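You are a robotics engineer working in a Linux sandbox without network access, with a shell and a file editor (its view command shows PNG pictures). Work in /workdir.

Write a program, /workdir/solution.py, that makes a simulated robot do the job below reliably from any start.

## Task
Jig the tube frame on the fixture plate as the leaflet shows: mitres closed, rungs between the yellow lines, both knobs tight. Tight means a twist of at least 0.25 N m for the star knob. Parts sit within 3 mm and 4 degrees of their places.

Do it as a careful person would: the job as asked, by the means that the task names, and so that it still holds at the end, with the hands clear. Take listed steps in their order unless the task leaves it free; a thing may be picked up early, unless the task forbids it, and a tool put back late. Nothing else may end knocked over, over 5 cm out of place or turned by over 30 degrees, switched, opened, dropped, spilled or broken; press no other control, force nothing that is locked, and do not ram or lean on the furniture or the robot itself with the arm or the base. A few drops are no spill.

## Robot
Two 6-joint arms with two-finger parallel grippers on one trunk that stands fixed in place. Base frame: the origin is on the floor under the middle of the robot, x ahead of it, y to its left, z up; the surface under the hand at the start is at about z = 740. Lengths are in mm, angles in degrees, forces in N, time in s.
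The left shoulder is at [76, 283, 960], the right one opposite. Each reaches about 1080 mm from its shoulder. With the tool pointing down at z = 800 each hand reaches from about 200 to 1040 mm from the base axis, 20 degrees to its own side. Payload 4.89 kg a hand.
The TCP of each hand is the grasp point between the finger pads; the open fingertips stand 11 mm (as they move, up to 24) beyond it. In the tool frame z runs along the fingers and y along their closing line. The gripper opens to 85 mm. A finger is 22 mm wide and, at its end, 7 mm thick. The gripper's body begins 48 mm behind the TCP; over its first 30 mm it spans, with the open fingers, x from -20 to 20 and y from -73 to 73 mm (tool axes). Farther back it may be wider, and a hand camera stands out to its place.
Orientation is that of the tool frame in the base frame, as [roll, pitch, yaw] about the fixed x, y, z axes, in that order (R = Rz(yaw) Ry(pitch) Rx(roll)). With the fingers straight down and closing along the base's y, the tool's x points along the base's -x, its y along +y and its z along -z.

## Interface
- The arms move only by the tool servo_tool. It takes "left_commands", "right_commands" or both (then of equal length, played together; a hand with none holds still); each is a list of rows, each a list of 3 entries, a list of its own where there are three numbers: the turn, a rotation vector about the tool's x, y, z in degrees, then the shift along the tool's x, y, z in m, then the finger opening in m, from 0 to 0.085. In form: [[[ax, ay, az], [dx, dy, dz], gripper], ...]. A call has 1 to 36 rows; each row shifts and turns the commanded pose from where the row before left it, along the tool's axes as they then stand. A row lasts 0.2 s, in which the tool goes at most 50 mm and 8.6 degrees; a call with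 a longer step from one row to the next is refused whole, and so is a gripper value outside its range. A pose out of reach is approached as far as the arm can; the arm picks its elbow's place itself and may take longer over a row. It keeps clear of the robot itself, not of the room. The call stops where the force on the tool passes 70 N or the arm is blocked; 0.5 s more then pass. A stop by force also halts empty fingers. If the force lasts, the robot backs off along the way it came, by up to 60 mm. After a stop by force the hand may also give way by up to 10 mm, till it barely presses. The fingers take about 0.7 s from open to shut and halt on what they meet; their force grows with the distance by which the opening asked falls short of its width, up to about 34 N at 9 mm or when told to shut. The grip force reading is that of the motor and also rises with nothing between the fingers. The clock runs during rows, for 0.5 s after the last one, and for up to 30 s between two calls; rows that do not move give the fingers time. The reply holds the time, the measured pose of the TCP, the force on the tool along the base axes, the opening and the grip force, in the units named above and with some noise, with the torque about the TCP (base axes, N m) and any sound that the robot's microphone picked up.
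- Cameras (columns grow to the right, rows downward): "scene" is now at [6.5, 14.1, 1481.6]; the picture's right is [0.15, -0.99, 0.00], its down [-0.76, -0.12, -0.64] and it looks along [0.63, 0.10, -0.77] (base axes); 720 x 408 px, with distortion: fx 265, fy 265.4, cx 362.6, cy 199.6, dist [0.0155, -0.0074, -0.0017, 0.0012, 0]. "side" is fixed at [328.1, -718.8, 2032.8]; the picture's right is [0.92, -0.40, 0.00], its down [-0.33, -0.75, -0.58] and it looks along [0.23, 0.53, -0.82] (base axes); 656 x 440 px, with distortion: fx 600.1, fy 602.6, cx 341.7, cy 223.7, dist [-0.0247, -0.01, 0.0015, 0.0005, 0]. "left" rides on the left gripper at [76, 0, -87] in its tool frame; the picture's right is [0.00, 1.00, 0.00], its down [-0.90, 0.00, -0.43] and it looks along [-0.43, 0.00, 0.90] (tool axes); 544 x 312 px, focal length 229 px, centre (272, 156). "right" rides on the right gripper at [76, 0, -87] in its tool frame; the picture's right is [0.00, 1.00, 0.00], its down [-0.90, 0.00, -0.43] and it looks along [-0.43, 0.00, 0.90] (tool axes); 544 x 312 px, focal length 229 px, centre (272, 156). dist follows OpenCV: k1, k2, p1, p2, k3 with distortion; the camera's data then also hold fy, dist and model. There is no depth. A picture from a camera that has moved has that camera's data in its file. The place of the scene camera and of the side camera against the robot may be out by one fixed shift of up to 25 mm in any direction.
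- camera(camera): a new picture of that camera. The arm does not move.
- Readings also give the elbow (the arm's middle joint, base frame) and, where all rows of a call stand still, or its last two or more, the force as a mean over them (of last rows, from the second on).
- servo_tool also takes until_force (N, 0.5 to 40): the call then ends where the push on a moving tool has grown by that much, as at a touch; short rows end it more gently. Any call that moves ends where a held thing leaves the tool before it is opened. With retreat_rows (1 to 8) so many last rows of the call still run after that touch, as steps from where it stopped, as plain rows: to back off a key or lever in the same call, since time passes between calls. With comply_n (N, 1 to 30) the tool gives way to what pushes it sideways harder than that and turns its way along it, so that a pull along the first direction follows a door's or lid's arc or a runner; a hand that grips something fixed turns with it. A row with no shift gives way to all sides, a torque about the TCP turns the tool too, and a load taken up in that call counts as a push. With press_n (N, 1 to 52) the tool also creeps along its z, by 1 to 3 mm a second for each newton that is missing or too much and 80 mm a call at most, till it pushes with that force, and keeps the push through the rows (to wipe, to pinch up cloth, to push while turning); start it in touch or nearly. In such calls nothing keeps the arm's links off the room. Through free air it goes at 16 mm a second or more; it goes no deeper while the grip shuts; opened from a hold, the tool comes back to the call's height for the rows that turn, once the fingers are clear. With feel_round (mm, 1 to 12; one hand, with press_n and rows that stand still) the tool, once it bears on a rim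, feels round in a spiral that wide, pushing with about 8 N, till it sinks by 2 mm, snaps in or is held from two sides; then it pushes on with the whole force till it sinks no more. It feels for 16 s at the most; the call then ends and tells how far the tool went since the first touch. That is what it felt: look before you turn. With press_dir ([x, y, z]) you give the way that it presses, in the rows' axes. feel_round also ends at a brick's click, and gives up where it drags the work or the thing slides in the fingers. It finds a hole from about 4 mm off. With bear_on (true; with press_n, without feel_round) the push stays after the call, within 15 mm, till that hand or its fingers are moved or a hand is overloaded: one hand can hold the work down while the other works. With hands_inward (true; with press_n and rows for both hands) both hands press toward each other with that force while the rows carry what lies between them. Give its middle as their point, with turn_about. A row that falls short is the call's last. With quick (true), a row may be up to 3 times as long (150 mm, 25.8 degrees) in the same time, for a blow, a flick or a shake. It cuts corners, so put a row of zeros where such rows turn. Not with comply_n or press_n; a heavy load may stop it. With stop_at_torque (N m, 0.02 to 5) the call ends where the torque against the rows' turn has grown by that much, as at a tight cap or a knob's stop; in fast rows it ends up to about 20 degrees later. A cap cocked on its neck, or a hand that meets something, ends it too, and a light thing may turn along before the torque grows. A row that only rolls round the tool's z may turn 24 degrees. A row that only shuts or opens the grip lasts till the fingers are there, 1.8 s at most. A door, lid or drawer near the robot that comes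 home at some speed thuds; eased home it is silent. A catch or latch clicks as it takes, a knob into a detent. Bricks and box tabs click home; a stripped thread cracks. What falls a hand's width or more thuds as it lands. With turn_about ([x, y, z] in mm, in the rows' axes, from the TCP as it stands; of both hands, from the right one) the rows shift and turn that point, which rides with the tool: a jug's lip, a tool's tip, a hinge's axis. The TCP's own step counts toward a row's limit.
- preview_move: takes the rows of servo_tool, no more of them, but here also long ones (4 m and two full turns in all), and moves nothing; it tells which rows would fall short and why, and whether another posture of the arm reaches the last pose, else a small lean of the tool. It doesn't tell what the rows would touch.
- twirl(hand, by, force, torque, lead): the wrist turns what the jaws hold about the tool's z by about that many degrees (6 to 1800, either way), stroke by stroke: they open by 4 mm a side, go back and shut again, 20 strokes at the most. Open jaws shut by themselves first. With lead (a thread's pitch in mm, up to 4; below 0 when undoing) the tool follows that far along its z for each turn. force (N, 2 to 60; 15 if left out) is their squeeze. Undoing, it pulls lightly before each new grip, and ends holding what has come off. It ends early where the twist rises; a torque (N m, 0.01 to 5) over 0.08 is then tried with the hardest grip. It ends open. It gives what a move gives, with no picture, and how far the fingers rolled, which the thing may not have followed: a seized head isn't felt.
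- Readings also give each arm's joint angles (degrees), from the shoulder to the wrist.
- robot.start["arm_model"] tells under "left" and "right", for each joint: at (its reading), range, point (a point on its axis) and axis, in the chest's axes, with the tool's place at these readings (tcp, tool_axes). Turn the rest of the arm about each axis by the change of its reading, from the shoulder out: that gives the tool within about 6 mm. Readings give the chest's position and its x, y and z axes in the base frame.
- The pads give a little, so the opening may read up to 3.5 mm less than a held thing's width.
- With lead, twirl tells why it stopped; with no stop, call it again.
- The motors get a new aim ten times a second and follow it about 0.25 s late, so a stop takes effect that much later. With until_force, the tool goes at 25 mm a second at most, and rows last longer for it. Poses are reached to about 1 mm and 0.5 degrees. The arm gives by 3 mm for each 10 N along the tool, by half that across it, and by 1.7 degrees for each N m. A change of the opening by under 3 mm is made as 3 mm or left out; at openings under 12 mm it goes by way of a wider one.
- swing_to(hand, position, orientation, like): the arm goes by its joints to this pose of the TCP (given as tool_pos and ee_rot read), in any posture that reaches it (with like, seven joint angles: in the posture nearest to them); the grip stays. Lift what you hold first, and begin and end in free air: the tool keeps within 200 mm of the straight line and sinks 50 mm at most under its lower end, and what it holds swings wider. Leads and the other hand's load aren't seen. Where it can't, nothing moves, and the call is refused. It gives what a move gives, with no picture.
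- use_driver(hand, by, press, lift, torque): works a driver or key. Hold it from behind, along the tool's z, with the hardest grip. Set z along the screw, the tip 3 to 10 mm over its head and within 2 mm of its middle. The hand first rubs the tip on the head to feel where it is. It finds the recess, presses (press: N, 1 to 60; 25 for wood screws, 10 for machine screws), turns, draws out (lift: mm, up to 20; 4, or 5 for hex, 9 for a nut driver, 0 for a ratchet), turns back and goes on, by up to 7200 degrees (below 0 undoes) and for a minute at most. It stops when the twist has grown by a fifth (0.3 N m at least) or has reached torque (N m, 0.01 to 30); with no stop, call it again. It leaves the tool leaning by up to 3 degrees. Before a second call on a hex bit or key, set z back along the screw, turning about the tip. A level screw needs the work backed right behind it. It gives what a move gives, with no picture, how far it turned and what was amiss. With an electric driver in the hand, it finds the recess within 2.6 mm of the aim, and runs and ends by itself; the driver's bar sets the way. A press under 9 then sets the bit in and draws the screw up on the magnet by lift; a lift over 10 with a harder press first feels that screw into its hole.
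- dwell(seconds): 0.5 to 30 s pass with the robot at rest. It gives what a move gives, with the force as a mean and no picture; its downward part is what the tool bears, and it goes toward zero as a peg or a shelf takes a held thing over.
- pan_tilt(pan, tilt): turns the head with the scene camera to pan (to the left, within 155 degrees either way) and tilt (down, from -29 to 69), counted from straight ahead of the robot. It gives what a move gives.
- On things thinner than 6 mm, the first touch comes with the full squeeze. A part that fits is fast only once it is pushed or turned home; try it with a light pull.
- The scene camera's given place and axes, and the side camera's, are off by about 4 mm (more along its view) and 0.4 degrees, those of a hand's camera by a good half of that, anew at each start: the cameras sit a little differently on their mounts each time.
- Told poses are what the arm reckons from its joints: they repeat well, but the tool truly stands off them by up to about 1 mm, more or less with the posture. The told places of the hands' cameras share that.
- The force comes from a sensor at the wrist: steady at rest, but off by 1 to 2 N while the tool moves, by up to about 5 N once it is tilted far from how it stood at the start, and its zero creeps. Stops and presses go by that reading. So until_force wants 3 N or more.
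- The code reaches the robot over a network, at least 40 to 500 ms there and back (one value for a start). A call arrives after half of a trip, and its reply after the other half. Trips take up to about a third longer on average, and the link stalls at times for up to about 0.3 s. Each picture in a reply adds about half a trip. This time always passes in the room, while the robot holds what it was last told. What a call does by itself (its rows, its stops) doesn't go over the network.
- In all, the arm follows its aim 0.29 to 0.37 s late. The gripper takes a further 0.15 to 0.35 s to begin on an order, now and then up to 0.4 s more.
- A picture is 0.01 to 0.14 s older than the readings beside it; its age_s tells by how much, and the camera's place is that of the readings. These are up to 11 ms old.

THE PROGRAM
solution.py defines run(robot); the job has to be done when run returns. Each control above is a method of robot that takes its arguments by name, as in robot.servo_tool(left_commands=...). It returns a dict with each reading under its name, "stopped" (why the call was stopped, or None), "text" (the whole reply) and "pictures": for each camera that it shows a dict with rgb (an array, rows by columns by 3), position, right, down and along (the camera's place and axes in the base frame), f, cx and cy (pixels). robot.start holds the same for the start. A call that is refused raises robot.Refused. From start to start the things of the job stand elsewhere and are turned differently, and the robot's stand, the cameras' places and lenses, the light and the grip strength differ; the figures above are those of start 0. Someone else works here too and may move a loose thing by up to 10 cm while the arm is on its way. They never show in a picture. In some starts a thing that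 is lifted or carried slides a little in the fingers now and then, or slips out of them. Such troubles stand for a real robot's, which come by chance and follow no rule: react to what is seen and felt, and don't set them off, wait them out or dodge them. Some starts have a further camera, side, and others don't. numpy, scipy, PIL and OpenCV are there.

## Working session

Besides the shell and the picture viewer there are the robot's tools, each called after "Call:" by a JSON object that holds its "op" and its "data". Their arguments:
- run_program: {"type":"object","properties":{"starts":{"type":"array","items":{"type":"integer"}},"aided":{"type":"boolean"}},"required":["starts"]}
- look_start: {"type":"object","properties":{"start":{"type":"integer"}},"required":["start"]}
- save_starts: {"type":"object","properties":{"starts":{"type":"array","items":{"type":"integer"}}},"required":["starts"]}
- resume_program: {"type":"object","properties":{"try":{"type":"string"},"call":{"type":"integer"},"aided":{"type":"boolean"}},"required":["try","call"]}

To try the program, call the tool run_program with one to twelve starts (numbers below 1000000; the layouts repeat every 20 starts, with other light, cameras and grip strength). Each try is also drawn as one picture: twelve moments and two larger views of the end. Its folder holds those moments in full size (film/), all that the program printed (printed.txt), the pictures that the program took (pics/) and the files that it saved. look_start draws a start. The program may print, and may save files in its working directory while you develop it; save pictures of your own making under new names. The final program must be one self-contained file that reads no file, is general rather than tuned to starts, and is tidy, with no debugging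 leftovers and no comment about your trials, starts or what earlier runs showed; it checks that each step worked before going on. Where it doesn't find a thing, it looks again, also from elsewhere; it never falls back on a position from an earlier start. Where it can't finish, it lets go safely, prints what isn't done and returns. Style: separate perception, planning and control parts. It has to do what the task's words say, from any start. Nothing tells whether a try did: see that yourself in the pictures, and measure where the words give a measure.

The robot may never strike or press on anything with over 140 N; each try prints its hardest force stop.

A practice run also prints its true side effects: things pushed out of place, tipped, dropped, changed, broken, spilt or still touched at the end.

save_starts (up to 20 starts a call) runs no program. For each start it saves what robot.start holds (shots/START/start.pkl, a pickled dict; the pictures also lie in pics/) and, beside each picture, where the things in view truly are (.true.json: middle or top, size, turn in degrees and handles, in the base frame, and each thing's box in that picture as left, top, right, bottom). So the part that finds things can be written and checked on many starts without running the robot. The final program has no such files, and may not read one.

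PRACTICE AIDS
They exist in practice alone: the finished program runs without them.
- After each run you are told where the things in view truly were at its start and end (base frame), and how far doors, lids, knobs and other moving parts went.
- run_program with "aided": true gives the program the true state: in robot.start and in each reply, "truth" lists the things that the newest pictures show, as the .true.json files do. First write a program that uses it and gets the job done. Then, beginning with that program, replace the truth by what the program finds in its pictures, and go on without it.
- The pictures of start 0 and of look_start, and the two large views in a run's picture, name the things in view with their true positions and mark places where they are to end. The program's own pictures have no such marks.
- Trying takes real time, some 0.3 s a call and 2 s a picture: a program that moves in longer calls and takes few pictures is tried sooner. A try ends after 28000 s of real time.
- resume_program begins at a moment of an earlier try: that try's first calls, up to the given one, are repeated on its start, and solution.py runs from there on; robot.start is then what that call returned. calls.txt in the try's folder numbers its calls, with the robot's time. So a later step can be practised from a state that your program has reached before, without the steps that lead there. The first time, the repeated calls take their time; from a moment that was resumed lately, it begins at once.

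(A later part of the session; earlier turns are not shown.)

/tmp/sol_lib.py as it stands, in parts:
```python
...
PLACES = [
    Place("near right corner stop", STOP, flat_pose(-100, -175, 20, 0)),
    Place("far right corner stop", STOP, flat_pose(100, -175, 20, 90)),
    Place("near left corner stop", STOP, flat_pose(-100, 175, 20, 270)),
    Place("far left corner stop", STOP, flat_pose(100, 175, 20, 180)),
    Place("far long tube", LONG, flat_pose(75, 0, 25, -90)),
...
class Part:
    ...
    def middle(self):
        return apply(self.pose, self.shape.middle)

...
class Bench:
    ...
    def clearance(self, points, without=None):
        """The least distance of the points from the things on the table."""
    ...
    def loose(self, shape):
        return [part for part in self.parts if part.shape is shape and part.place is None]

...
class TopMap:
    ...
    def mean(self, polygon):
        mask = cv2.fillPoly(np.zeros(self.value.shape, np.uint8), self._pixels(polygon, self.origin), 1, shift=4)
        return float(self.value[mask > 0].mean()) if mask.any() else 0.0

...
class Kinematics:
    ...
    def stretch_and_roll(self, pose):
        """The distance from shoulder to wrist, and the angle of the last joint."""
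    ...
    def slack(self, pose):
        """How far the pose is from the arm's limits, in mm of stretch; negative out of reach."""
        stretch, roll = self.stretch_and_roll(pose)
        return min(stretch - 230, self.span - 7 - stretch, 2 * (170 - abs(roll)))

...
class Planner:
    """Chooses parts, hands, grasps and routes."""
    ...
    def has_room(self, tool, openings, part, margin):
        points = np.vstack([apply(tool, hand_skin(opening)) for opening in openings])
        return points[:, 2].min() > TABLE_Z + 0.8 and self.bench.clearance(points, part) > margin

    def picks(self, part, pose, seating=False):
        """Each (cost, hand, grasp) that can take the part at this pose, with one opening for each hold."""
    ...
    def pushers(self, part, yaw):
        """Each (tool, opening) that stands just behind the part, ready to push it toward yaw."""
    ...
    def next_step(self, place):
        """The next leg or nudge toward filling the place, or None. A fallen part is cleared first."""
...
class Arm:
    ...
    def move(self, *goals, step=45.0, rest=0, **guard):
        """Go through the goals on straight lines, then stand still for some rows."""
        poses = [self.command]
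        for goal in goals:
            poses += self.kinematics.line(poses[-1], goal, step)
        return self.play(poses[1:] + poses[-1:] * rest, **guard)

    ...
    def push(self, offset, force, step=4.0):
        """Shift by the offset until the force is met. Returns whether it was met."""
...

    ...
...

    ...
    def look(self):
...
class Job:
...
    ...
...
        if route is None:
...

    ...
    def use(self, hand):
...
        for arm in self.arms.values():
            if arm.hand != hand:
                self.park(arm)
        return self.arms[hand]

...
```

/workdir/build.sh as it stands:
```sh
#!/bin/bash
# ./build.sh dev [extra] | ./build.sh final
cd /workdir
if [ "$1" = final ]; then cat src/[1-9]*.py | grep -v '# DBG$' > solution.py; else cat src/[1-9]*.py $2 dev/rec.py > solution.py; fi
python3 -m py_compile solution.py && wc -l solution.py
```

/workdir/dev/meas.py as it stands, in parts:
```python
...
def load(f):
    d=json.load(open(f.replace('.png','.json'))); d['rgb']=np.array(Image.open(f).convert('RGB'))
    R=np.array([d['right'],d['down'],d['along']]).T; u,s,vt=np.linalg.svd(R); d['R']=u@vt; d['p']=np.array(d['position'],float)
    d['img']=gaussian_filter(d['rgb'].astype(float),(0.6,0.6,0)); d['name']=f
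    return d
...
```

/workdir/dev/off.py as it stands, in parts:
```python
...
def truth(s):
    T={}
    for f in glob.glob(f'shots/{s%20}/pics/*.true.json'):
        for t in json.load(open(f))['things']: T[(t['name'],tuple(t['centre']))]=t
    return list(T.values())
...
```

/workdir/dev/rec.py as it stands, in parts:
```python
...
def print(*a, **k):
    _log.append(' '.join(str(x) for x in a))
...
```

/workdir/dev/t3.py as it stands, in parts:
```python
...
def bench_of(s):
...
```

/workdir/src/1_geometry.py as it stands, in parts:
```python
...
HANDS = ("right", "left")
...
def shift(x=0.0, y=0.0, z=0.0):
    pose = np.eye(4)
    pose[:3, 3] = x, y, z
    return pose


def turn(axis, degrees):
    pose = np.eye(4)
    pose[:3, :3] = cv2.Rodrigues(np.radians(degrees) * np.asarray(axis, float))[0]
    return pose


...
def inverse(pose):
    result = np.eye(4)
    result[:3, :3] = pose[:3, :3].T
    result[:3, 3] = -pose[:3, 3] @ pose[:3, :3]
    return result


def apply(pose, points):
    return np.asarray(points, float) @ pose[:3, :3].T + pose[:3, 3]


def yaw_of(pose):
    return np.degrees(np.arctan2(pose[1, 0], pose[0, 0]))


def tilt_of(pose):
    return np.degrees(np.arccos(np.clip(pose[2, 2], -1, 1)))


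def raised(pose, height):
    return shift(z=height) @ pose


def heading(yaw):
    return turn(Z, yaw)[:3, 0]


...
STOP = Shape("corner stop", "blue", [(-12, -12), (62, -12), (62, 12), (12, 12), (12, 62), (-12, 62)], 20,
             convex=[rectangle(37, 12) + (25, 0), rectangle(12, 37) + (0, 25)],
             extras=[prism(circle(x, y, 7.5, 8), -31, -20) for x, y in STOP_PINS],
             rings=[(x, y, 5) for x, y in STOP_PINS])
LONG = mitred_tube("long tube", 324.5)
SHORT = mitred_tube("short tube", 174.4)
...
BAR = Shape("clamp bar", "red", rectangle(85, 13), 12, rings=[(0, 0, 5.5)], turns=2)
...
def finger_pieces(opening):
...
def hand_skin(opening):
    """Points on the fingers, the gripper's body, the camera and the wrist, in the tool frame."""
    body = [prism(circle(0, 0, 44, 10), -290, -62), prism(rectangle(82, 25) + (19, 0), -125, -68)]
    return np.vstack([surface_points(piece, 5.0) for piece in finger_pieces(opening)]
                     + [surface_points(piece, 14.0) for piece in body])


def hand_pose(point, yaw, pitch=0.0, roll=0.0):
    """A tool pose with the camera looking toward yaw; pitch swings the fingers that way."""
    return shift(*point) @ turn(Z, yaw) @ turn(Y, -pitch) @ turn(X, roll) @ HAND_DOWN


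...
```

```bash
        """Go to the goal, then take out the error that the readings show, in the arm's smallest steps."""
        self.move(goal, step=20, rest=1)
        for _ in range(2):
            along = np.round((goal - self.pose)[:3, 3] * 0.95)
            about = np.round(pose_twist(goal @ inverse(self.pose))[3:] * 1.7) / 2
            if along.any() or about.any():
                point = self.command[:3, 3]
                self.move(shift(*(point + along)) @ turn(about, 1.0) @ shift(*-point) @ self.command, rest=1)
        print("    settle", (goal - self.pose)[:3, 3], pose_twist(goal @ inverse(self.pose))[3:])  # DBG

    def push(self, offset, force, step=4.0):
        """Shift by the offset until the force is met. Returns whether it was met."""
        return self.move(shift(*offset) @ self.command, step=step, until_force=force)

    def feel_for_hole(self):
        self.play([self.command] * 2, press_n=8, feel_round=2)
        self.command = self.pose

    def rise(self, height):
        self.move(self.kinematics.within_reach(raised(self.command, height)), rest=1)

    def set_opening(self, opening):
        self.opening = opening
        self.play([self.command])

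    def release(self):
        part, self.part = self.part, None
        self.set_opening(GRIPS[part.shape].width + 9)

    def screw_down(self):
        """Turn the knob between the fingers. Returns whether the twist has reached the tightening torque."""
        self.part = None
        for _ in range(5):
            self._read(self.robot.twirl(hand=self.hand, by=1800, lead=KNOB_LEAD, torque=KNOB_TORQUE))
            self.command, self.opening = self.pose, self.width
            print('    twirl', self.pose[:3, 3], self.text.split('fingers rolled')[-1].replace('\n', ' '))  # DBG
            if self.stopped:
                return "torque asked" in self.stopped
        return False

    def look(self):
        reply = self.robot.camera(camera=self.hand)
        if self.hand + "_tool_pos" in reply:
            self._read(reply)
        view = View(reply["pictures"][self.hand], self.pose, self.width, self.wood)
        view.correct(self.mount)
        self.wood = view.wood
        return view
E
cat > src/6_job.py <<'E'


# =============================================================================
# The job
# =============================================================================

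# Viewpoints of the left camera as (x, y, z, yaw, pitch) from what it looks at; the right one's are mirrored.
PLATE_VIEWS = ((-60, 40, 310, 0, -8), (-40, 130, 220, -80, 0), (-190, 60, 170, 0, 15), (-60, -10, 230, 80, -15))
TABLE_VIEWS = ((110, 120, 300, 0, 0), (60, 330, 320, -90, -12), (40, 520, 320, -90, -12), (-170, 330, 320, 0, -12),
               (140, 380, 320, 0, -5))
SPARE_VIEWS = ((-260, 60, 300, 0, -12), (-260, 460, 300, 0, -12), (-20, 480, 300, 60, -5), (60, 220, 280, 0, 8))
CLOSE_VIEWS = ((-40, 0, 290, 0, -8), (-150, 0, 230, 0, 12), (-30, 110, 240, -75, 5), (-30, -90, 240, 70, 0))
HEAD_TURNS = ((0, 45), (30, 45), (-30, 45))
MOST_TROUBLES = 25


class Job:
    """Runs the steps, checks each of them, and looks again where one has failed."""

    def __init__(self, robot):
        self.robot = robot
        self.arms = {hand: Arm(robot, hand) for hand in HANDS}
        self.bench = Bench()
        self.planner = Planner(self.bench, {hand: arm.kinematics for hand, arm in self.arms.items()})

    # ----- Getting about

    def travel(self, arm, goal):
        route = self.planner.route(arm.hand, arm.command, goal, max(arm.width, arm.opening), arm.part, arm.in_hand)
        if route is None:
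            raise Trouble("there is no free way")
        arm.move(*route, step=25 if arm.part else 45, rest=1)

    def park(self, arm):
        rest = hand_pose((420, SIDE[arm.hand] * 480, 1050), 0)
        if np.linalg.norm((arm.pose - rest)[:3, 3]) > 10:
            arm.opening = FULL_OPENING
            self.travel(arm, rest)

    def use(self, hand):
        """The arm of this hand, with the other one out of its way."""
        for arm in self.arms.values():
            if arm.hand != hand:
                self.park(arm)
        return self.arms[hand]

    # ----- Looking

    def tour(self, hand, centre, viewpoints):
        """A picture from each of the viewpoints that the hand can get to."""
        arm, side, views = self.use(hand), SIDE[hand], []
        arm.opening = FULL_OPENING
        for x, y, z, yaw, pitch in viewpoints:
            pose = arm.kinematics.within_reach(camera_pose(centre + (x, side * y, z), side * yaw, pitch))
            if self.planner.route(hand, arm.command, pose, FULL_OPENING):
                self.travel(arm, pose)
                views.append(arm.look())
        return views

    def find_plate(self):
        """The plate's pose: roughly from the head, turned elsewhere if need be, then from a hand."""
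        for head in (None,) + HEAD_TURNS:
            if head:
                self.robot.pan_tilt(pan=head[0], tilt=head[1])
            plate = guess_plate([View(self.robot.camera(camera="scene")["pictures"]["scene"])], (700, 0), 500)
            if plate is not None:
                plate = measure_plate(self.tour(HANDS[0], plate[:3, 3], PLATE_VIEWS[:1]), plate[:3, 3])
            if plate is not None:
                return plate
        raise Trouble("the fixture plate isn't in sight")

    def survey(self):
        """Calibrate the hand cameras on the plate, and find the leaflet and the parts."""
        for arm in self.arms.values():
            self.park(arm)
        plate, views = self.find_plate(), []
        for hand, arm in self.arms.items():
            views += self.tour(hand, plate[:3, 3], PLATE_VIEWS)
            arm.mount, plate = calibrate(views[-len(PLATE_VIEWS):], plate)
            print(hand, arm.mount, plate[:3, 3])  # DBG
            views += self.tour(hand, plate[:3, 3], TABLE_VIEWS)
        leaflet = find_leaflet(views, plate)
        for hand in HANDS:
            if leaflet is None:
                leaflet = find_leaflet(views + self.tour(hand, plate[:3, 3], SPARE_VIEWS), plate)
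        self.bench.furnish(plate, leaflet)
        find_missing_parts(self.bench, views, apply(plate, (50, 0, 0)), 580, fallen=False)

    def review(self, hand, point, reach=220):
        """Look closely around a point and bring the bench up to date there."""
        centre = np.r_[point[:2], TABLE_Z]
        views = self.tour(hand, centre, CLOSE_VIEWS)
        check_known_parts(self.bench, views)
        find_missing_parts(self.bench, views, centre, reach)

    def search(self):
        """Look over the whole table and bring the bench up to date."""
        centre = self.bench.plate[:3, 3]
        for hand in HANDS:
            views = self.tour(hand, centre, PLATE_VIEWS[:2] + TABLE_VIEWS + SPARE_VIEWS)
            check_known_parts(self.bench, views)
            find_missing_parts(self.bench, views, centre + (0, SIDE[hand] * 280, 0), 460)

    # ----- Handling

    def take(self, arm, leg):
        """Measure the part from just above it, grip it and see that it is in the fingers."""
        part, grasp = leg.part, leg.grasp
        arm.opening = grasp.opening
        self.travel(arm, raised(part.pose @ shift(z=30) @ grasp.tool, LOOK_HEIGHT - 30))
        fit = refit(part.shape, part.pose, [arm.look()], self.bench.solids(part))
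        print("    confirm", pose_twist(inverse(part.pose) @ fit.pose)[[0, 1, 5]], "s%.2f w%.2f n%d" % fit[1:])  # DBG
        if not is_sure(part.shape, fit):
            raise Trouble(f"the {part.shape.name} isn't where it was")
        part.pose = nearest_turn(part.shape, fit.pose, part.pose)
        tool, above = part.pose @ grasp.tool, part.pose @ shift(z=30) @ grasp.tool
        if not self.planner.has_room(tool, (grasp.opening,), part, 1.0):
            raise Trouble("there is no room for the fingers")
        arm.move(above, rest=1)
        try:
            if arm.move(tool @ inverse(arm.pose) @ arm.command, step=5, until_force=6):
                raise Trouble("the fingers met something")
            arm.set_opening(0)
            print("    closed w%.1f" % arm.width, arm.force, arm.torque, pose_twist(inverse(tool) @ arm.pose))  # DBG
            if abs(arm.width - GRIPS[part.shape].width) > 4:
                raise Trouble("the grip missed")
            view = arm.look()
            fits = [fit_held(part.shape, inverse(hold), view) for hold in (grasp.held, grasp.tool)]
            for fit in fits[:1]: print("    held0", pose_twist(inverse(arm.pose) @ fit.pose @ grasp.held), "s%.2f w%.2f n%d" % fit[1:])  # DBG
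            if max(fit.support for fit in fits) < 0.5:
                raise Trouble(f"the {part.shape.name} isn't held as planned")
        except Trouble:
            arm.set_opening(grasp.opening)
            arm.move(above)
            raise
        arm.part, arm.in_hand = part, inverse(grasp.held)

    def aim(self, arm, leg):
        """Hover over the place and measure part and plate in one picture. Returns the target as seen there."""
        shape = leg.part.shape
        tool = leg.target @ inverse(arm.in_hand)
        droop = leg.target[2, 3] - shape.height - apply(tool, carried_skin(shape, arm.in_hand))[:, 2].min()
        ahead = -unit(tool[:3, 0] * (1, 1, 0)) * (35 if shape.tone == "steel" else 0)
        self.travel(arm, shift(*ahead) @ raised(tool, WAYS_IN[shape][0][2] + 8 + droop))
        view = arm.look()
        fit = fit_held(shape, arm.in_hand, view)
        print("    held1", pose_twist(inverse(view.tool) @ fit.pose @ leg.grasp.held), "s%.2f w%.2f n%d" % fit[1:], "w%.1f" % arm.width, arm.force, arm.torque)  # DBG
        if not is_sure(shape, fit):
            raise Trouble(f"the {shape.name} has shifted in the fingers")
        arm.in_hand, leg.part.pose = inverse(view.tool) @ fit.pose, fit.pose
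        if not self.planner.can_seat(leg, arm.in_hand):
            raise Trouble(f"the {shape.name} needs a new grip")
        parts = sum((part.solids for part in self.bench.parts), Solids())
        plate = register_plate(view, self.bench.plate, parts.grown(1.0))
        print("    plate", pose_twist(inverse(self.bench.plate) @ plate.pose), "s%.2f w%.2f n%d" % plate[1:])  # DBG
        return plate.pose @ inverse(self.bench.plate) @ leg.target if is_sure(PLATE, plate) else leg.target

    def lower(self, arm, target):
        """Bring the held part into its fit by touch. Returns whether it has gone down all the way."""
        shape, hold = arm.part.shape, inverse(arm.in_hand)
        first, *others = [pose @ hold for pose in way_in(shape, target)]
        arm.move(raised(first, 8), step=20)
        arm.settle(first)
        lag = arm.command @ inverse(first)
        if others and arm.move(*[lag @ pose for pose in others], step=2, until_force=12):
            print("    way in blocked", pose_twist(inverse(target) @ arm.part.pose), arm.force, arm.torque)  # DBG
            return False

        def gap():
            return (arm.pose - target @ hold)[2, 3]

        arm.push(-(gap() + 4) * Z, 5, step=2)
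        print("    stop gap %.1f" % gap(), pose_twist(inverse(target) @ arm.part.pose), arm.force, arm.torque)  # DBG
        if gap() > 2.5 and shape in (BAR, STOP):
            arm.feel_for_hole()
            print('    feel', [l for l in arm.text.split('\n') if not l.startswith(('left', 'right', 'chest', 'head', 'clock'))])  # DBG
            arm.push(-(gap() + 4) * Z, 5, step=2)
            print("    stop gap %.1f" % gap(), pose_twist(inverse(target) @ arm.part.pose), arm.force, arm.torque)  # DBG
        return gap() < (STUD_HEIGHT - 35 if shape is KNOB else 2.5)

    def seat(self, arm, leg):
        shape = leg.part.shape
        for _ in range(3):
            target = self.aim(arm, leg)
            if self.lower(arm, target):
                if shape in SNUG:
                    across = SNUG[shape] - (inverse(target) @ leg.part.pose)[1, 3]
                    arm.push(across * target[:3, 1] + 0.6 * Z, 4, step=1)
                    print("    snug", pose_twist(inverse(target) @ leg.part.pose), arm.force, arm.torque)  # DBG
                return
        raise Trouble(f"the {shape.name} doesn't go in")

    def set_down(self, arm, spot):
        """Stand the held part on the table by touch and let it go."""
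        part = arm.part
        self.travel(arm, raised(spot, 20) @ inverse(arm.in_hand))
        arm.push(-26 * Z, 5)
        arm.release()
        part.pose = spot
        arm.rise(LOOK_HEIGHT)

    def transfer(self, arm, leg):
        """Take a part to a spot on the table or to its place, and see that it stays there."""
        part = leg.part
        self.take(arm, leg)
        if leg.place is None:
            return self.set_down(arm, leg.target)
        if not self.bench.on_stud(part, leg.place):
            self.seat(arm, leg)
        if part.shape is not KNOB:
            arm.release()
        elif not arm.screw_down():
            raise Trouble("the star knob doesn't tighten")
        part.pose, part.place = leg.target, leg.place
        arm.rise(LOOK_HEIGHT)
        fit = fit_seated(self.bench, part, [arm.look()])
        print("    seated", pose_twist(inverse(part.pose) @ fit.pose)[[0, 1, 5]], "s%.2f w%.2f n%d" % fit[1:])  # DBG
        if fit.support < 0.55 or not self.bench.fills(fit.pose, leg.place):
            raise Trouble(f"the {leg.place.name} needs a closer look")
        part.pose = fit.pose

    def nudge(self, arm, nudge):
        """Push a part along the table with the fingertips, and find it again."""
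        arm.opening = nudge.opening
        self.travel(arm, raised(nudge.tool, 45))
        if arm.push(-45 * Z, 6):
            raise Trouble("the fingers met something")
        start = arm.pose
        arm.push(nudge.offset, 20)
        nudge.part.pose = shift(*(arm.pose - start)[:2, 3]) @ nudge.part.pose
        arm.move(shift(*-6 * unit(nudge.offset)) @ arm.command)
        arm.rise(LOOK_HEIGHT)
        self.review(arm.hand, nudge.part.middle)

    def let_go(self, arm):
        """Set down what the hand still holds, and take the hand up and away."""
        if arm.part:
            spot = self.planner.resting_spot(arm.part, arm.hand, arm.in_hand)
            try:
                if spot is not None:
                    self.set_down(arm, spot)
            except Trouble as trouble:
                print("While setting it down,", trouble)
        if arm.part:
            arm.push((TABLE_Z - apply(arm.part.pose, arm.part.shape.corners)[:, 2].min()) * Z, 5)
            arm.release()
        arm.rise(max(TABLE_Z + 170 - arm.pose[2, 3], 0))

    # ----- The steps in their order

    def advance(self, place):
        """Do one step toward filling the place. After a failure the hand is free and the bench up to date."""
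        if self.bench.missing(place.shape):
            self.search()
        step = self.planner.next_step(place)
        if step is None:
            self.search()
            step = self.planner.next_step(place)
        if step is None:
            raise Stuck(f"no {place.shape.name} can be found and gripped")
        arm = self.use(step.hand)
        print("[%d] %s: %s" % (self.robot.n, place.name, step.hand), ("direct" if step.place else "stage") + " cost %.1f" % step.cost if isinstance(step, Leg) else "nudge %s" % step.offset, step.part.middle.round())  # DBG
        try:
            (self.transfer if isinstance(step, Leg) else self.nudge)(arm, step)
        except Trouble as trouble:
            print(f"At the {place.name}: {trouble}.")
            print("  TROUBLE", self.robot.n, step.part.middle.round())  # DBG
            if isinstance(step, Leg):
                self.planner.note_failure(step)
            self.let_go(arm)
            self.review(arm.hand, step.part.middle)

    def assemble(self):
        for _ in range(2 * len(PLACES) + MOST_TROUBLES):
            places = self.bench.open_places()
            if not places:
                return
            self.advance(places[0])


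class Stuck(Exception):
    """The job can't go on."""


def run(robot):
    job = Job(robot)
    try:
        job.survey()
        job.assemble()
    except (Trouble, Stuck, robot.Refused) as reason:
        print("Stopped:", reason)
    for arm in job.arms.values():
        job.let_go(arm)
        job.park(arm)
    undone = [place.name for place in job.bench.open_places()]
    print("Not done: " + ", ".join(undone) if undone else "The frame is jigged and both knobs are tight.")
E
python3 - <<'E'
b=open('/workdir/src/2_bench.py').read()
b=b.replace('''    def solids(self, without=None):''','''    def furnish(self, plate, leaflet):
        self.plate, self.fixed = plate, (PLATE.solids + STUD_SOLIDS).moved(plate)
        if leaflet is not None:
            self.fixed += LEAFLET_SOLID.moved(leaflet)

    def solids(self, without=None):''')
open('/workdir/src/2_bench.py','w').write(b)
p=open('/workdir/src/3_perception.py').read()
p=p.replace('''def register_plate(''','''def measure_plate(views, centre):
    """The plate's pose from close views, or None."""
    guess = guess_plate(views, centre, 330)
    if guess is None:
        return None
    fit = fit_shape(PLATE, guess, views, Solids(), (30, 30, 5, 0.5, 0.5, 10), coarse=(8, 4), fine=(5, 3, 2))
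    return flat_pose(*fit.pose[:2, 3], guess[2, 3], yaw_of(fit.pose)) if is_sure(PLATE, fit) else None


def register_plate(''')
p=p.replace('''    spread = np.median(np.abs(errors(values)))
    return values[:7], plate @ flat_pose(*values[7:]), spread
''','''    for view in views:
        view.correct(values[:7])
    return values[:7], plate @ flat_pose(*values[7:])
''')
p=p.replace('''    best = max(fit.support for fit in fits)
    return next(fit for fit in fits if fit.support > best - 0.04)
''','''    best = max(fit.support for fit in fits)
    fit = next(fit for fit in fits if fit.support > best - 0.04)
    step = 360 / shape.turns
    return fit._replace(pose=fit.pose @ turn(Z, step * round(yaw_of(inverse(fit.pose) @ pose) / step)))
''')
open('/workdir/src/3_perception.py','w').write(p)
j=open('/workdir/src/6_job.py').read()
j=j.replace("nearest_turn(part.shape, fit.pose, part.pose)","fit.pose")
open('/workdir/src/6_job.py','w').write(j)
q=open('/workdir/src/4_planning.py').read()
q=q.replace('''    def direct(self''','''    def can_seat(self, leg, in_hand):
        """Whether the part can still be seated as it lies in the fingers; a knob has to turn about the tool's axis."""
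        slide = pose_twist(in_hand @ leg.grasp.held)
        if leg.part.shape is KNOB:
            middle = apply(in_hand, KNOB.middle)
            if np.hypot(*middle[:2]) > 2.5 or tilt_of(in_hand @ leg.grasp.held) > 3:
                return False
        return self.put_cost(leg.part, leg.hand, leg.target @ inverse(in_hand)) is not None

    def direct(self''').replace("        slide = pose_twist(in_hand @ leg.grasp.held)\n","")
open('/workdir/src/4_planning.py','w').write(q)
r=open('/workdir/dev/rec.py').read()
r=r[:r.index("_states = {}")]+'''_states = {}
_furnish = Bench.furnish
def _furnish2(self, plate, leaflet):
    self.leaflet = leaflet; _furnish(self, plate, leaflet)
Bench.furnish = _furnish2
def _snap(self):
    return dict(mounts={h: a.mount for h, a in self.arms.items()}, woods={h: a.wood for h, a in self.arms.items()},
                plate=self.bench.plate, leaflet=self.bench.leaflet,
                parts=[(p.shape.name, p.pose, p.place and p.place.name) for p in self.bench.parts])
_advance = Job.advance
def _advance2(self, place):
    _states[_rec.n] = _snap(self); _flush()
    return _advance(self, place)
Job.advance = _advance2
_review = Job.review
def _review2(self, hand, point, *a):
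    _states[_rec.n] = dict(_snap(self), review=(hand, point))
    _review(self, hand, point, *a)
    for t in _rec.last.get('truth') or []:
        if np.hypot(*(np.array(t['centre'][:2]) - point[:2])) < 160: print('       true', t['name'], t['centre'], t['yaw'], t.get('tilt'))
Job.review = _review2
def _flush():
    import resource
    open('log.txt', 'w').write('\\n'.join(_log) + '\\nrss %d cpu %d\\n' % (resource.getrusage(0).ru_maxrss // 1024, _time.process_time()))
def _restore(state):
    def survey(self):
        for h, a in self.arms.items():
            a.mount, a.wood, a.opening = state['mounts'][h], state['woods'][h], min(85, a.width)
        self.bench.furnish(state['plate'], state['leaflet'])
        for name, pose, place in state['parts']:
            part = Part(next(s for s in PART_SHAPES if s.name == name), pose)
            part.place = next((p for p in PLACES if p.name == place), None)
            self.bench.parts.append(part)
        if 'review' in state: self.review(*state['review'])
    Job.survey = survey
'''
r=r.replace("        open('log.txt', 'w').write('\\n'.join(_log) + '\\n')\n","        _flush()\n")
r=r.replace("    finally:","    except BaseException:\n        import traceback; print(traceback.format_exc()); raise\n    finally:")
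open('/workdir/dev/rec.py','w').write(r)
E
sed -i 's/list(PART_COUNTS)/list(PART_SHAPES)/' dev/show.py
python3 - <<'E'
t=open('/workdir/dev/t3.py').read()
t=t.replace("b=Bench(plate,flat_pose(","b=Bench(); b.furnish(plate,flat_pose(").replace("b=Bench(*F[s][:2])","b.furnish(*F[s][:2])")
t=t.replace("leg=pl.next_leg(place)","leg=pl.next_step(place)").replace("(leg.place.entry+16)","40")
t=t.replace("            r=pl.route","            if isinstance(leg,Nudge): out.append('NUDGE %s o%d t%d %s'%(leg.hand,leg.opening,180-tilt_of(leg.tool),leg.offset.round())); leg.part.pose=shift(*leg.offset)@leg.part.pose; continue\n            r=pl.route")
open('/workdir/dev/t3.py','w').write(t)
E
./build.sh dev && python3 dev/t3.py $(seq 0 19) | cut -c1-520
```

```text
1557 solution.py
0 [10.  0.] 1.2 stop:r c0.0 o18 t0 | stop:r c0.0 o18 t0 | stop:l c0.0 o18 t0 | stop:l c3.9 o18 t7 | tube:l c0.0 o18 t0 | tube:l c1.0 o12 t0 | tube:l c0.0 o18 t0 | tube:l c2.1 o18 t0 | rung:l c0.0 o18 t0 | rung:l c0.0 o18 t0 | bar:l c0.0 o18 t0 | bar:r c0.2 o18 t0 | knob:r c0.0 o18 t0 | knob:r c0.1 o18 t0
1 [-10.   0.] 5.5 stop:r c0.0 o18 t0 | stop:r c0.4 o18 t0 | stop:l c0.1 o18 t0 | stop:r>S c0.1 o18 t0 | stop:l c0.1 o18 t0 | tube:l c2.3 o18 t0 | tube:l c0.0 o18 t0 | tube:l c0.9 o18 t0 | tube:l c1.4 o18 t0 | rung:l c0.1 o18 t0 | rung:l c2.4 o18 t0 | bar:l>S c6.0 o18 t10 | bar:r c0.0 o18 t0 | bar:r>S c12.7 o12 t12 | bar:l c0.0 o18 t0 | knob:r c0.0 o18 t0 | knob:r>S c2.4 o18 t7 | knob:l c0.0 o18 t0
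2 [10.  5.] 1.2 stop:r c0.0 o18 t0 | stop:r c0.0 o18 t0 | stop:l c0.0 o18 t0 | stop:l c0.3 o18 t0 | tube:l c0.0 o18 t0 | tube:l c0.0 o18 t0 | tube:l c0.0 o18 t0 | tube:l>S c0.0 o18 t0 | tube:l c0.0 o18 t0 | rung:l c0.0 o18 t0 | rung:l c0.0 o18 t0 | bar:l c0.0 o18 t0 | bar:r c0.7 o18 t0 | knob:r c0.0 o18 t0 | knob:r c0.7 o18 t0
3 [15.  5.] 3.5 stop:r c0.0 o18 t0 | stop:r c0.4 o18 t0 | stop:r c0.3 o18 t0 | stop:r>S c0.1 o18 t0 | stop:l c0.1 o18 t0 | tube:l c2.3 o18 t0 | tube:l c3.0 o7 t0 | tube:l c0.9 o18 t0 | tube:l c0.8 o18 t0 | rung:l c0.1 o18 t0 | rung:l c0.6 o18 t0 | bar:l c5.4 o18 t7 det | bar:l>S c9.2 o18 t32 | bar:l c0.0 o18 t0 | knob:r c0.0 o18 t0 | knob:r>S c2.0 o18 t7 | knob:l c0.0 o18 t0
4 [10. -5.] 0.8 stop:r c0.0 o18 t0 | stop:r c0.0 o18 t0 | stop:r c0.0 o18 t0 | stop:r c0.1 o18 t0 | tube:r c0.1 o18 t0 | tube:l c1.0 o12 t0 | tube:r c1.6 o18 t0 | tube:l c0.8 o18 t0 | rung:l c0.1 o18 t0 | rung:l c0.1 o18 t0 | bar:r c0.0 o18 t0 | bar:l c1.0 o18 t0 | knob:r c0.0 o18 t0 | knob:r c0.0 o18 t0
5 [-10.  -5.] 2.2 stop:r c0.0 o18 t0 | stop:r c0.1 o18 t0 | stop:l c0.0 o18 t0 | stop:r>S c7.2 o18 t4 | stop:l c0.0 o18 t0 | tube:l c0.0 o18 t0 | tube:l>S c3.0 o18 t0 | tube:r c0.0 o18 t0 | tube:l c0.0 o18 t0 | tube:l c0.1 o18 t0 | rung:l c0.0 o18 t0 | rung:l c0.0 o18 t0 | bar:l c0.0 o18 t0 | bar:r c0.7 o18 t0 | knob:r c0.0 o18 t0 | knob:r c0.6 o18 t0
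6 [15. -5.] 1.6 stop:r c0.0 o18 t0 | stop:r c0.0 o18 t0 | stop:r c0.0 o18 t0 | stop:r c2.4 o18 t7 | tube:r c2.2 o12 t0 | tube:l c2.5 o18 t0 | tube:l>S c0.0 o18 t0 | tube:r c0.0 o18 t0 | tube:l c1.5 o18 t0 | rung:l c0.1 o18 t0 | rung:l c0.7 o18 t0 | bar:r c2.2 o12 t0 | bar:l c4.1 o18 t7 | knob:r c0.0 o18 t0 | knob:r c0.1 o18 t0
7 [10. -0.] 0.9 stop:r c0.0 o18 t0 | stop:r c0.0 o18 t0 | stop:r c0.0 o18 t0 | stop:r c1.5 o18 t0 | tube:r c0.0 o18 t0 | tube:l c0.0 o18 t0 | tube:r c0.8 o18 t0 | tube:l c0.8 o18 t0 | rung:l c0.1 o18 t0 | rung:l c0.5 o18 t0 | bar:r c1.6 o18 t7 | bar:l c2.7 o18 t7 | knob:r c0.0 o18 t0 | knob:r c0.0 o18 t0
8 [5. 0.] 3.6 stop:r c0.0 o18 t0 | stop:r c0.0 o18 t0 | stop:r c0.0 o18 t0 | stop:r>S c0.0 o18 t0 | stop:l c0.0 o18 t0 | tube:l c0.1 o18 t0 | tube:l c1.0 o12 t0 | tube:l c0.1 o18 t0 | tube:l>S c0.0 o18 t0 | tube:l c0.0 o18 t0 | rung:l c0.0 o18 t0 | rung:l c1.8 o18 t0 | bar:l c0.4 o18 t0 | bar:r c3.5 o18 t0 | knob:r c0.0 o18 t0 | knob:r>S c2.0 o18 t7 | knob:l c0.0 o18 t0
9 [ 10. -10.] 2.1 stop:r c0.0 o18 t0 | stop:r c0.0 o18 t0 | stop:r c0.0 o18 t0 | stop:l c0.0 o18 t0 | tube:l c0.0 o18 t0 | tube:l>S c8.6 o7 t7 | tube:r c0.0 o18 t0 | tube:l c0.0 o18 t0 | tube:l c2.0 o18 t0 | rung:l c0.0 o18 t0 | rung:l c0.1 o18 t0 | bar:l c0.3 o18 t0 | bar:r c1.0 o18 t0 | knob:r c0.0 o18 t0 | knob:r c0.0 o18 t0
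10 [25.  5.] 2.0 stop:r c0.0 o18 t0 | stop:r c0.1 o18 t0 | stop:l c0.0 o18 t0 | stop:l c1.9 o18 t7 | tube:l c1.0 o12 t0 | tube:l c0.0 o18 t0 | tube:l c0.0 o18 t0 | tube:l c0.0 o18 t0 | rung:l c0.1 o18 t0 | rung:l c0.2 o18 t0 | bar:l c0.1 o18 t0 | bar:l c4.1 o18 t15 | knob:r c0.1 o18 t0 | knob:r>S c1.9 o18 t7 | knob:l c0.0 o18 t0
11 [-5. -5.] 1.7 stop:r c0.0 o18 t0 | stop:r c0.0 o18 t0 | stop:r c0.1 o18 t0 | stop:r>S c3.7 o18 t7 | stop:l c0.0 o18 t0 | tube:l c0.0 o18 t0 | tube:l c0.0 o18 t0 | tube:l c0.0 o18 t0 | tube:l c0.6 o18 t0 | rung:l c0.0 o18 t0 | rung:l c0.0 o18 t0 | bar:l c0.1 o18 t0 | bar:r c1.1 o12 t0 | knob:r c0.0 o18 t0 | knob:r c0.1 o18 t0
12 [0. 0.] 4.0 stop:r c0.0 o18 t0 | stop:r c0.0 o18 t0 | stop:r c0.0 o18 t0 | stop:r c2.4 o18 t7 | tube:r c0.6 o18 t0 | tube:l c1.0 o12 t0 | tube:l>S c0.0 o18 t0 | tube:r c0.0 o18 t0 | tube:l c1.5 o18 t0 | rung:l c0.2 o18 t0 | rung:l c0.1 o18 t0 | bar:r c0.2 o18 t0 | bar:l>S c6.9 o18 t16 | bar:l c0.0 o18 t0 | knob:r c0.0 o18 t0 | knob:r>S c3.9 o18 t15 | knob:l c0.0 o18 t0
13 [-35.   0.] 8.0 stop:r c0.0 o18 t0 | stop:r c0.0 o18 t0 | stop:r c0.0 o18 t0 | stop:r>S c0.1 o18 t0 | stop:l c0.0 o18 t0 | tube:l c1.8 o12 t0 | tube:l c0.0 o18 t0 | tube:l c0.5 o18 t0 | tube:l c2.5 o18 t0 | rung:l c0.0 o18 t0 | rung:l c0.0 o18 t0 | bar:r>S c5.0 o18 t0 | bar:r c0.0 o18 t0 | bar:l>S c11.3 o7 t4 | bar:l c0.0 o18 t0 | knob:r c0.0 o18 t0 | knob:r c0.1 o18 t0
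14 [ 0. 10.] 1.2 stop:r c0.0 o18 t0 | stop:r c0.1 o18 t0 | stop:r c0.1 o18 t0 | stop:r>S c0.0 o18 t0 | stop:l c0.0 o18 t0 | tube:l c0.0 o18 t0 | tube:l c0.0 o18 t0 | tube:l c0.0 o18 t0 | tube:l c0.1 o18 t0 | rung:l c0.0 o18 t0 | rung:l c0.0 o18 t0 | bar:l c0.0 o18 t0 | bar:r c0.8 o18 t0 | knob:r c0.0 o18 t0 | knob:r c0.6 o18 t0
15 [11.  0.] 5.4 stop:r c0.0 o18 t0 | stop:r c0.6 o18 t0 | stop:r c2.3 o18 t7 | stop:r>S c6.1 o18 t24 | stop:l c0.0 o18 t0 | tube:l c2.2 o18 t0 | tube:l c1.0 o12 t0 | tube:l c0.9 o18 t0 | tube:l>S c0.0 o18 t0 | tube:l c0.0 o18 t0 | rung:l c0.1 o18 t0 | rung:l c0.1 o18 t0 | bar:r c6.1 o12 t15 | NONE left clamp bar | knob:r c0.0 o18 t0 | knob:r>S c0.3 o18 t0 | knob:l c0.0 o18 t0
16 [40. 20.] 6.7 stop:r c0.0 o18 t0 | stop:r c0.1 o18 t0 | stop:r c0.0 o18 t0 | stop:r>S c0.1 o18 t0 | stop:l c0.1 o18 t0 | tube:l>S c0.2 o18 t0 | tube:r c0.2 o18 t0 | tube:l c0.0 o18 t0 | tube:l>S c0.0 o18 t0 | tube:r c0.0 o18 t0 | tube:l c2.8 o18 t0 | rung:l c0.4 o18 t0 | rung:l c2.4 o18 t0 | bar:r>S c6.4 o18 t9 | bar:r c0.0 o18 t0 | bar:l>S c7.0 o18 t10 | bar:l c0.0 o18 t0 | knob:r c2.1 o18 t0 | knob:r>S c6.2 o18 t24 | knob:l c0.0 o18 t0
17 [ 26. -10.] 0.8 stop:r c0.0 o18 t0 | stop:r c0.0 o18 t0 | stop:r c0.0 o18 t0 | stop:r c3.0 o18 t7 | tube:l c0.0 o18 t0 | tube:l c0.0 o18 t0 | tube:l c0.0 o18 t0 | tube:l c1.5 o18 t0 | rung:l c0.0 o18 t0 | rung:l c0.0 o18 t0 | bar:l c0.0 o18 t0 | bar:r c0.0 o18 t0 | knob:r c0.0 o18 t0 | knob:r c0.0 o18 t0
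18 [ 0. -5.] 0.8 stop:r c0.0 o18 t0 | stop:r c0.0 o18 t0 | stop:l c0.0 o18 t0 | stop:r c2.5 o18 t7 | tube:l c0.0 o18 t0 | tube:l c0.0 o18 t0 | tube:l c0.0 o18 t0 | tube:l c2.2 o18 t0 | rung:l c0.0 o18 t0 | rung:l c0.0 o18 t0 | bar:r c0.0 o18 t0 | bar:l c0.1 o18 t0 | knob:r c0.0 o18 t0 | knob:r c0.0 o18 t0
19 [ 0. 15.] 1.7 stop:r c0.0 o18 t0 | stop:r c0.0 o18 t0 | stop:r c0.1 o18 t0 | stop:r c7.4 o18 t7 | tube:r c0.0 o18 t0 | tube:l c0.0 o18 t0 | tube:l>S c0.0 o18 t0 | tube:r c0.0 o18 t0 | tube:l c1.5 o18 t0 | rung:l c0.2 o18 t0 | rung:l c0.1 o18 t0 | bar:r c0.4 o18 t0 | bar:l c2.5 o18 t7 | knob:r c0.0 o18 t0 | knob:r c0.2 o18 t0
```

```bash
cd /workdir && cat > dev/t5.py <<'E'
from t3 import *
b,K,g=bench_of(15); pl=Planner(b,K)
for t in truth(15): print(t['name'],t['centre'],t['yaw'])
for place in PLACES[:11]:
    for _ in range(3):
        leg=pl.next_step(place); leg.part.pose=leg.target; leg.part.place=leg.place
        if leg.place: break
part=b.loose(BAR)[0]; print(part.middle,yaw_of(part.pose))
for yaw in yaw_of(part.pose)+np.arange(0,360,90):
    print('yaw',yaw)
    for d in (40,80,120,160):
        m=shift(*d*heading(yaw)); print('  ',d,round(b.clearance(apply(m@part.pose,BAR.skin),part),1),min([c for c,_,_ in pl.picks(part,m@part.pose)],default=None))
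    for tool,o in pl.pushers(part,yaw):
        print('    ',tool[:3,3],round(180-tilt_of(tool)),o,[round(K[h].slack(p)) for h in HANDS for p in (tool,raised(tool,45),raised(tool,75))],pl.has_room(tool,(o,),part,3),K['left'].stretch_and_roll(tool))
E
python3 dev/t5.py | sort -u -s -k1,5 --stable >/dev/null; python3 dev/t5.py | tail -54
```

```text
star knob [855.0, -336.0, 753.0] -23.0
[1096.  388.  746.] 81.0
yaw 81.0
   40 81.4 None
   80 120.9 None
   120 160.4 None
   160 199.9 None
     [1079.89  286.27  767.39] 0 0 [-324, -327, -330, -111, -115, -118] False (np.float64(921.2137891896266), np.float64(-80.98108773380282))
     [1079.89  286.27  767.39] 0 0 [-324, -327, -330, -111, -115, -118] False (np.float64(921.2137891896266), np.float64(99.01891226619718))
     [1078.95  280.34  769.48] 16 0 [-276, -278, -280, -111, -114, -118] False (np.float64(921.3986277805434), np.float64(-84.8370068408159))
     [1080.36  289.23  769.48] 16 0 [-376, -379, -382, -116, -119, -123] False (np.float64(925.619928997145), np.float64(103.35751686658652))
     [1078.01  274.42  769.51] 32 0 [-236, -236, -237, -116, -118, -120] False (np.float64(925.8320931719786), np.float64(-88.60215318062284))
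     [1081.3   295.16  769.51] 32 0 [-431, -434, -437, -125, -127, -130] True (np.float64(934.8475256292473), np.float64(109.25261701218346))
     [1078.48  277.38  768.75] 40 0 [-224, -223, -224, -119, -120, -121] False (np.float64(928.699179722544), np.float64(-90.2234514678364))
     [1062.52  176.63  768.75] 40 0 [-367, -370, -372, -113, -115, -117] False (np.float64(923.4906252364889), np.float64(104.85103318907338))
yaw 171.0
   40 48.0 None
   80 54.2 7.854209746064838
   120 60.4 3.445288049321867
   160 67.9 0.3286105110136031
     [1126.62  383.15  759.  ] 0 70 [-419, -422, -424, -150, -153, -156] True (np.float64(959.7309288275569), np.float64(-165.76212528011507))
     [1126.62  383.15  759.  ] 0 70 [-419, -422, -424, -150, -153, -156] True (np.float64(959.7309288275569), np.float64(14.23787471988496))
     [1129.58  382.68  761.42] 16 70 [-472, -475, -477, -224, -228, -231] True (np.float64(1034.0770433083767), np.float64(-167.13378528911161))
     [1126.62  383.15  761.42] 16 70 [-375, -376, -378, -86, -87, -90] True (np.float64(895.7510250783394), np.float64(14.622100148388183))
     [1132.54  382.21  762.4 ] 32 70 [-527, -530, -532, -299, -303, -306] True (np.float64(1109.398321039744), np.float64(-169.22393945754584))
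     [1123.66  383.62  762.4 ] 32 70 [-340, -339, -340, -33, -32, -32] True (np.float64(842.8926963659194), np.float64(13.865088591506893))
     [1129.58  382.68  762.33] 40 70 [-552, -554, -556, -331, -334, -337] True (np.float64(1141.298559691298), np.float64(-170.44076071304605))
     [1123.66  383.62  762.33] 40 70 [-329, -327, -327, -16, -13, -12] True (np.float64(825.6193424410966), np.float64(12.953991857443897))
yaw 261.0
   40 2.3 None
   80 -12.0 None
   120 -12.0 None
   160 -12.0 None
     [1112.11  489.73  767.39] 0 0 [-475, -478, -481, -137, -141, -144] True (np.float64(947.2166594178026), np.float64(110.09667208643499))
     [1112.11  489.73  767.39] 0 0 [-475, -478, -481, -137, -141, -144] True (np.float64(947.2166594178026), np.float64(-69.90332791356501))
     [1113.05  495.66  769.48] 16 0 [-535, -538, -540, -157, -160, -164] True (np.float64(966.6774926523581), np.float64(114.60631480088267))
     [1111.64  486.77  769.48] 16 0 [-424, -425, -427, -124, -126, -129] True (np.float64(933.5434902243431), np.float64(-72.92935012600995))
     [1113.99  501.58  769.51] 32 0 [-595, -598, -600, -181, -184, -187] True (np.float64(990.5863806463037), np.float64(121.0127645835123))
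     [1110.7   480.84  769.51] 32 0 [-380, -380, -381, -115, -116, -118] True (np.float64(924.9944602644572), np.float64(-74.99905565928756))
     [1113.52  498.62  768.75] 40 0 [-621, -623, -625, -192, -194, -197] True (np.float64(1002.0008175919105), np.float64(124.92960326165121))
     [1129.48  599.37  768.75] 40 0 [-455, -454, -454, -130, -130, -131] True (np.float64(940.5015937499642), np.float64(-67.29055716700255))
yaw 351.0
   40 35.7 None
   80 29.5 None
   120 23.3 None
   160 21.4 None
     [1065.38  392.85  759.  ] 0 70 [-377, -379, -382, -88, -91, -94] True (np.float64(897.7651994373765), np.float64(15.113520334613952))
     [1065.38  392.85  759.  ] 0 70 [-377, -379, -382, -88, -91, -94] True (np.float64(897.7651994373765), np.float64(-164.8864796653861))
     [1062.42  393.32  761.42] 16 70 [-332, -334, -336, -21, -22, -25] True (np.float64(830.6875438186682), np.float64(15.637993270822161))
     [1065.38  392.85  761.42] 16 70 [-425, -428, -431, -159, -163, -167] True (np.float64(969.1439852635315), np.float64(-166.35292141957186))
     [1059.46  393.79  762.4 ] 32 70 [-298, -298, -299, 32, 33, 33] True (np.float64(777.7939653641672), np.float64(14.911544983402104))
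     [1068.34  392.38  762.4 ] 32 70 [-479, -482, -484, -234, -238, -241] True (np.float64(1044.4032376295834), np.float64(-168.60245999685463))
     [1062.42  393.32  762.33] 40 70 [-290, -288, -288, 46, 49, 50] True (np.float64(763.6327511814028), np.float64(13.921719500133538))
     [1068.34  392.38  762.33] 40 70 [-505, -507, -510, -269, -272, -275] True (np.float64(1079.2592454141454), np.float64(-169.9250640947848))
```

```bash
cd /workdir && cat > dev/t6.py <<'E'
from t3 import *
b,K,g=bench_of(15); k=K['left']; print(vars(k))
st=pickle.load(open('shots/15/start.pkl','rb')); m=st['arm_model']['left']; print(m['range']); print(np.array(m['point']),m['tcp'])
for lean in (0,32,40,44,48,52,56,60):
  for spin in (0,180,90,270):
    T=hand_pose((1124,383,762),-9,lean)@turn(Z,spin)
    wrist=T[:3,3]-k.tool*T[:3,2]
    print(lean,spin,np.round(k.stretch_and_roll(T),1),round(wrist[2]-k.link*np.sin(np.radians(lean))-740), [round(apply(T,hand_skin(o))[:,2].min()-apply(T,np.vstack(finger_pieces(o)[::3]))[:,2].min()) for o in (0,70)])
E
python3 dev/t6.py
```

```text
{'base': array([ 60. , 419.9, 960. ]), 'span': np.float64(817.0061913701243), 'offset': np.float64(-133.96853751914546), 'link': np.float64(99.95797999999998), 'tool': np.float64(242.07047000000003)}
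[[-170.0, 170.0], [-95.0, 112.0], [0.0, 0.0], [2.0, 164.0], [-66.0, 273.0], [-170.0, 170.0], [-175.0, 175.0]]
[[ 60.  420.    0. ]
 [ 63.  282.    0. ]
 [ 63.  282.    0. ]
 [138.8 414.7 417.7]
 [529.6 423.3 388.8]
 [532.4 296.3 388.8]
 [632.3 298.5 288.8]] [632.3, 298.5, 146.7]
0 0 [957.2  14.2] 264 [0, 0]
0 180 [ 957.2 -165.8] 264 [0, 0]
0 90 [957.2 104.2] 264 [0, 0]
0 270 [957.2 -75.8] 264 [0, 0]
32 0 [843.3  13.8] 174 [0, 0]
32 180 [ 843.3 -166.2] 174 [0, 0]
32 90 [843.3 103.8] 174 [0, 0]
32 270 [843.3 -76.2] 174 [0, 0]
40 0 [826.   12.9] 143 [0, 0]
40 180 [ 826.  -167.1] 143 [0, 0]
40 90 [826.  102.9] 143 [0, 0]
40 270 [826.  -77.1] 143 [0, 0]
44 0 [819.7  12.3] 127 [0, -2]
44 180 [ 819.7 -167.7] 127 [0, 0]
44 90 [819.7 102.3] 127 [0, 0]
44 270 [819.7 -77.7] 127 [0, 0]
48 0 [814.9  11.7] 110 [-5, -11]
48 180 [ 814.9 -168.3] 110 [0, 0]
48 90 [814.9 101.7] 110 [0, 0]
48 270 [814.9 -78.3] 110 [0, 0]
52 0 [811.9  10.9] 92 [-14, -19]
52 180 [ 811.9 -169.1] 92 [0, 0]
52 90 [811.9 100.9] 92 [0, 0]
52 270 [811.9 -79.1] 92 [0, 0]
56 0 [810.6  10. ] 74 [-23, -28]
56 180 [ 810.6 -170. ] 74 [0, 0]
56 90 [810.6 100. ] 74 [0, 0]
56 270 [810.6 -80. ] 74 [0, 0]
60 0 [811.    9.1] 56 [-32, -36]
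60 180 [ 811.  -170.9] 56 [0, -3]
60 90 [811.   99.1] 56 [-4, 0]
60 270 [811.  -80.9] 56 [-4, 0]
```

```bash
cd /workdir && cat > dev/t_drag.py <<'E'

def _assemble(self):
    stop = min(self.bench.loose(STOP), key=lambda p: p.middle[0])
    tube = min(self.bench.loose(LONG), key=lambda p: p.middle[0])
    short = min(self.bench.loose(SHORT), key=lambda p: p.middle[0])
    bar = max(self.bench.loose(BAR), key=lambda p: p.middle[1])
    for part, hand, pitch, off, force, opening in ((stop, 'right', 0, (0, -40, 0), 5, 0), (short, 'left', 0, (-40, 0, 0), 5, 0), (short, 'left', 32, (-40, 0, 0), 8, 0), (bar, 'left', 0, (0, 40, 0), 5, 0), (bar, 'left', 0, (0, 30, 0), 12, 0)):
        arm = self.use(hand); arm.opening = opening
        top = apply(part.pose, (0, 0, 0))
        tool = hand_pose(top, 0, pitch); pts = apply(tool, np.vstack(finger_pieces(opening)[::3])); low = pts[pts[:, 2] < pts[:, 2].min() + .1].mean(0)
        tool = shift(*(top - low)) @ tool
        self.travel(arm, raised(tool, 15))
        print(arm.push(-20 * Z, 4), arm.force)
        before = part.middle
        arm.move(shift(*off) @ arm.command, step=4, press_n=force, press_dir=(inverse(arm.command)[:3, :3] @ -Z).tolist()); arm.command = arm.pose
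        print(part.shape.name, arm.force, arm.pose[:3, 3] - tool[:3, 3], arm.stopped)
        arm.opening = 85; arm.rise(20); arm.rise(100)
        arm.look()
        t = min(_rec.last['truth'], key=lambda t: np.linalg.norm(np.array(t['centre']) - before))
        print('   moved', np.array(t['centre']) - before, t['yaw'] - yaw_of(part.pose)); part.pose = shift(*(np.array(t['centre']) - before)[:2]) @ part.pose
Job.assemble = _assemble
E
./build.sh dev dev/t_drag.py
```

```text
1578 solution.py
```

Call:
{"op": "run_program", "data": {"starts": [0], "aided": true}}

```text
start 0: the program ran to its end; ended at 190 s after 77 calls; force stops 0; side effects: none; picture: runs/012_start0/film.png
truly, at the start (base frame, mm): corner stop middle [460.0, -152.0, 756.0], turned 140.0 degrees; corner stop middle [803.0, -384.0, 756.0], turned 123.0 degrees; corner stop middle [674.0, -358.0, 756.0], turned -150.0 degrees; corner stop middle [697.0, -221.0, 756.0], turned -77.0 degrees; long mitred tube middle [618.0, 286.0, 752.0], turned 3.0 degrees; short mitred tube middle [569.0, 422.0, 752.0], turned 3.0 degrees; square-cut rung middle [807.0, 421.0, 752.0], turned 9.0 degrees; red clamp bar middle [859.0, 147.0, 746.0], turned -94.0 degrees; long mitred tube middle [731.0, 359.0, 752.0], turned -4.0 degrees; short mitred tube middle [643.0, 518.0, 752.0], turned -14.0 degrees; square-cut rung middle [881.0, 484.0, 752.0], turned -13.0 degrees; red clamp bar middle [845.0, -55.0, 746.0], turned -90.0 degrees; star knob middle [783.0, -170.0, 753.0], turned -22.0 degrees; star knob middle [796.0, -268.0, 753.0], turned 60.0 degrees
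truly, at the end (base frame, mm): corner stop middle [461.0, -189.0, 756.0], turned 140.0 degrees; corner stop middle [803.0, -384.0, 756.0], turned 123.0 degrees; corner stop middle [674.0, -358.0, 756.0], turned -150.0 degrees; corner stop middle [697.0, -221.0, 756.0], turned -77.0 degrees; long mitred tube middle [618.0, 286.0, 752.0], turned 3.0 degrees; short mitred tube middle [493.0, 423.0, 752.0], turned 3.0 degrees; square-cut rung middle [807.0, 421.0, 752.0], turned 9.0 degrees; red clamp bar middle [862.0, 211.0, 746.0], turned -94.0 degrees; long mitred tube middle [731.0, 359.0, 752.0], turned -4.0 degrees; short mitred tube middle [643.0, 518.0, 752.0], turned -14.0 degrees; square-cut rung middle [881.0, 484.0, 752.0], turned -13.0 degrees; red clamp bar middle [845.0, -55.0, 746.0], turned -90.0 degrees; star knob middle [783.0, -170.0, 753.0], turned -22.0 degrees; star knob middle [796.0, -268.0, 753.0], turned 60.0 degrees
```

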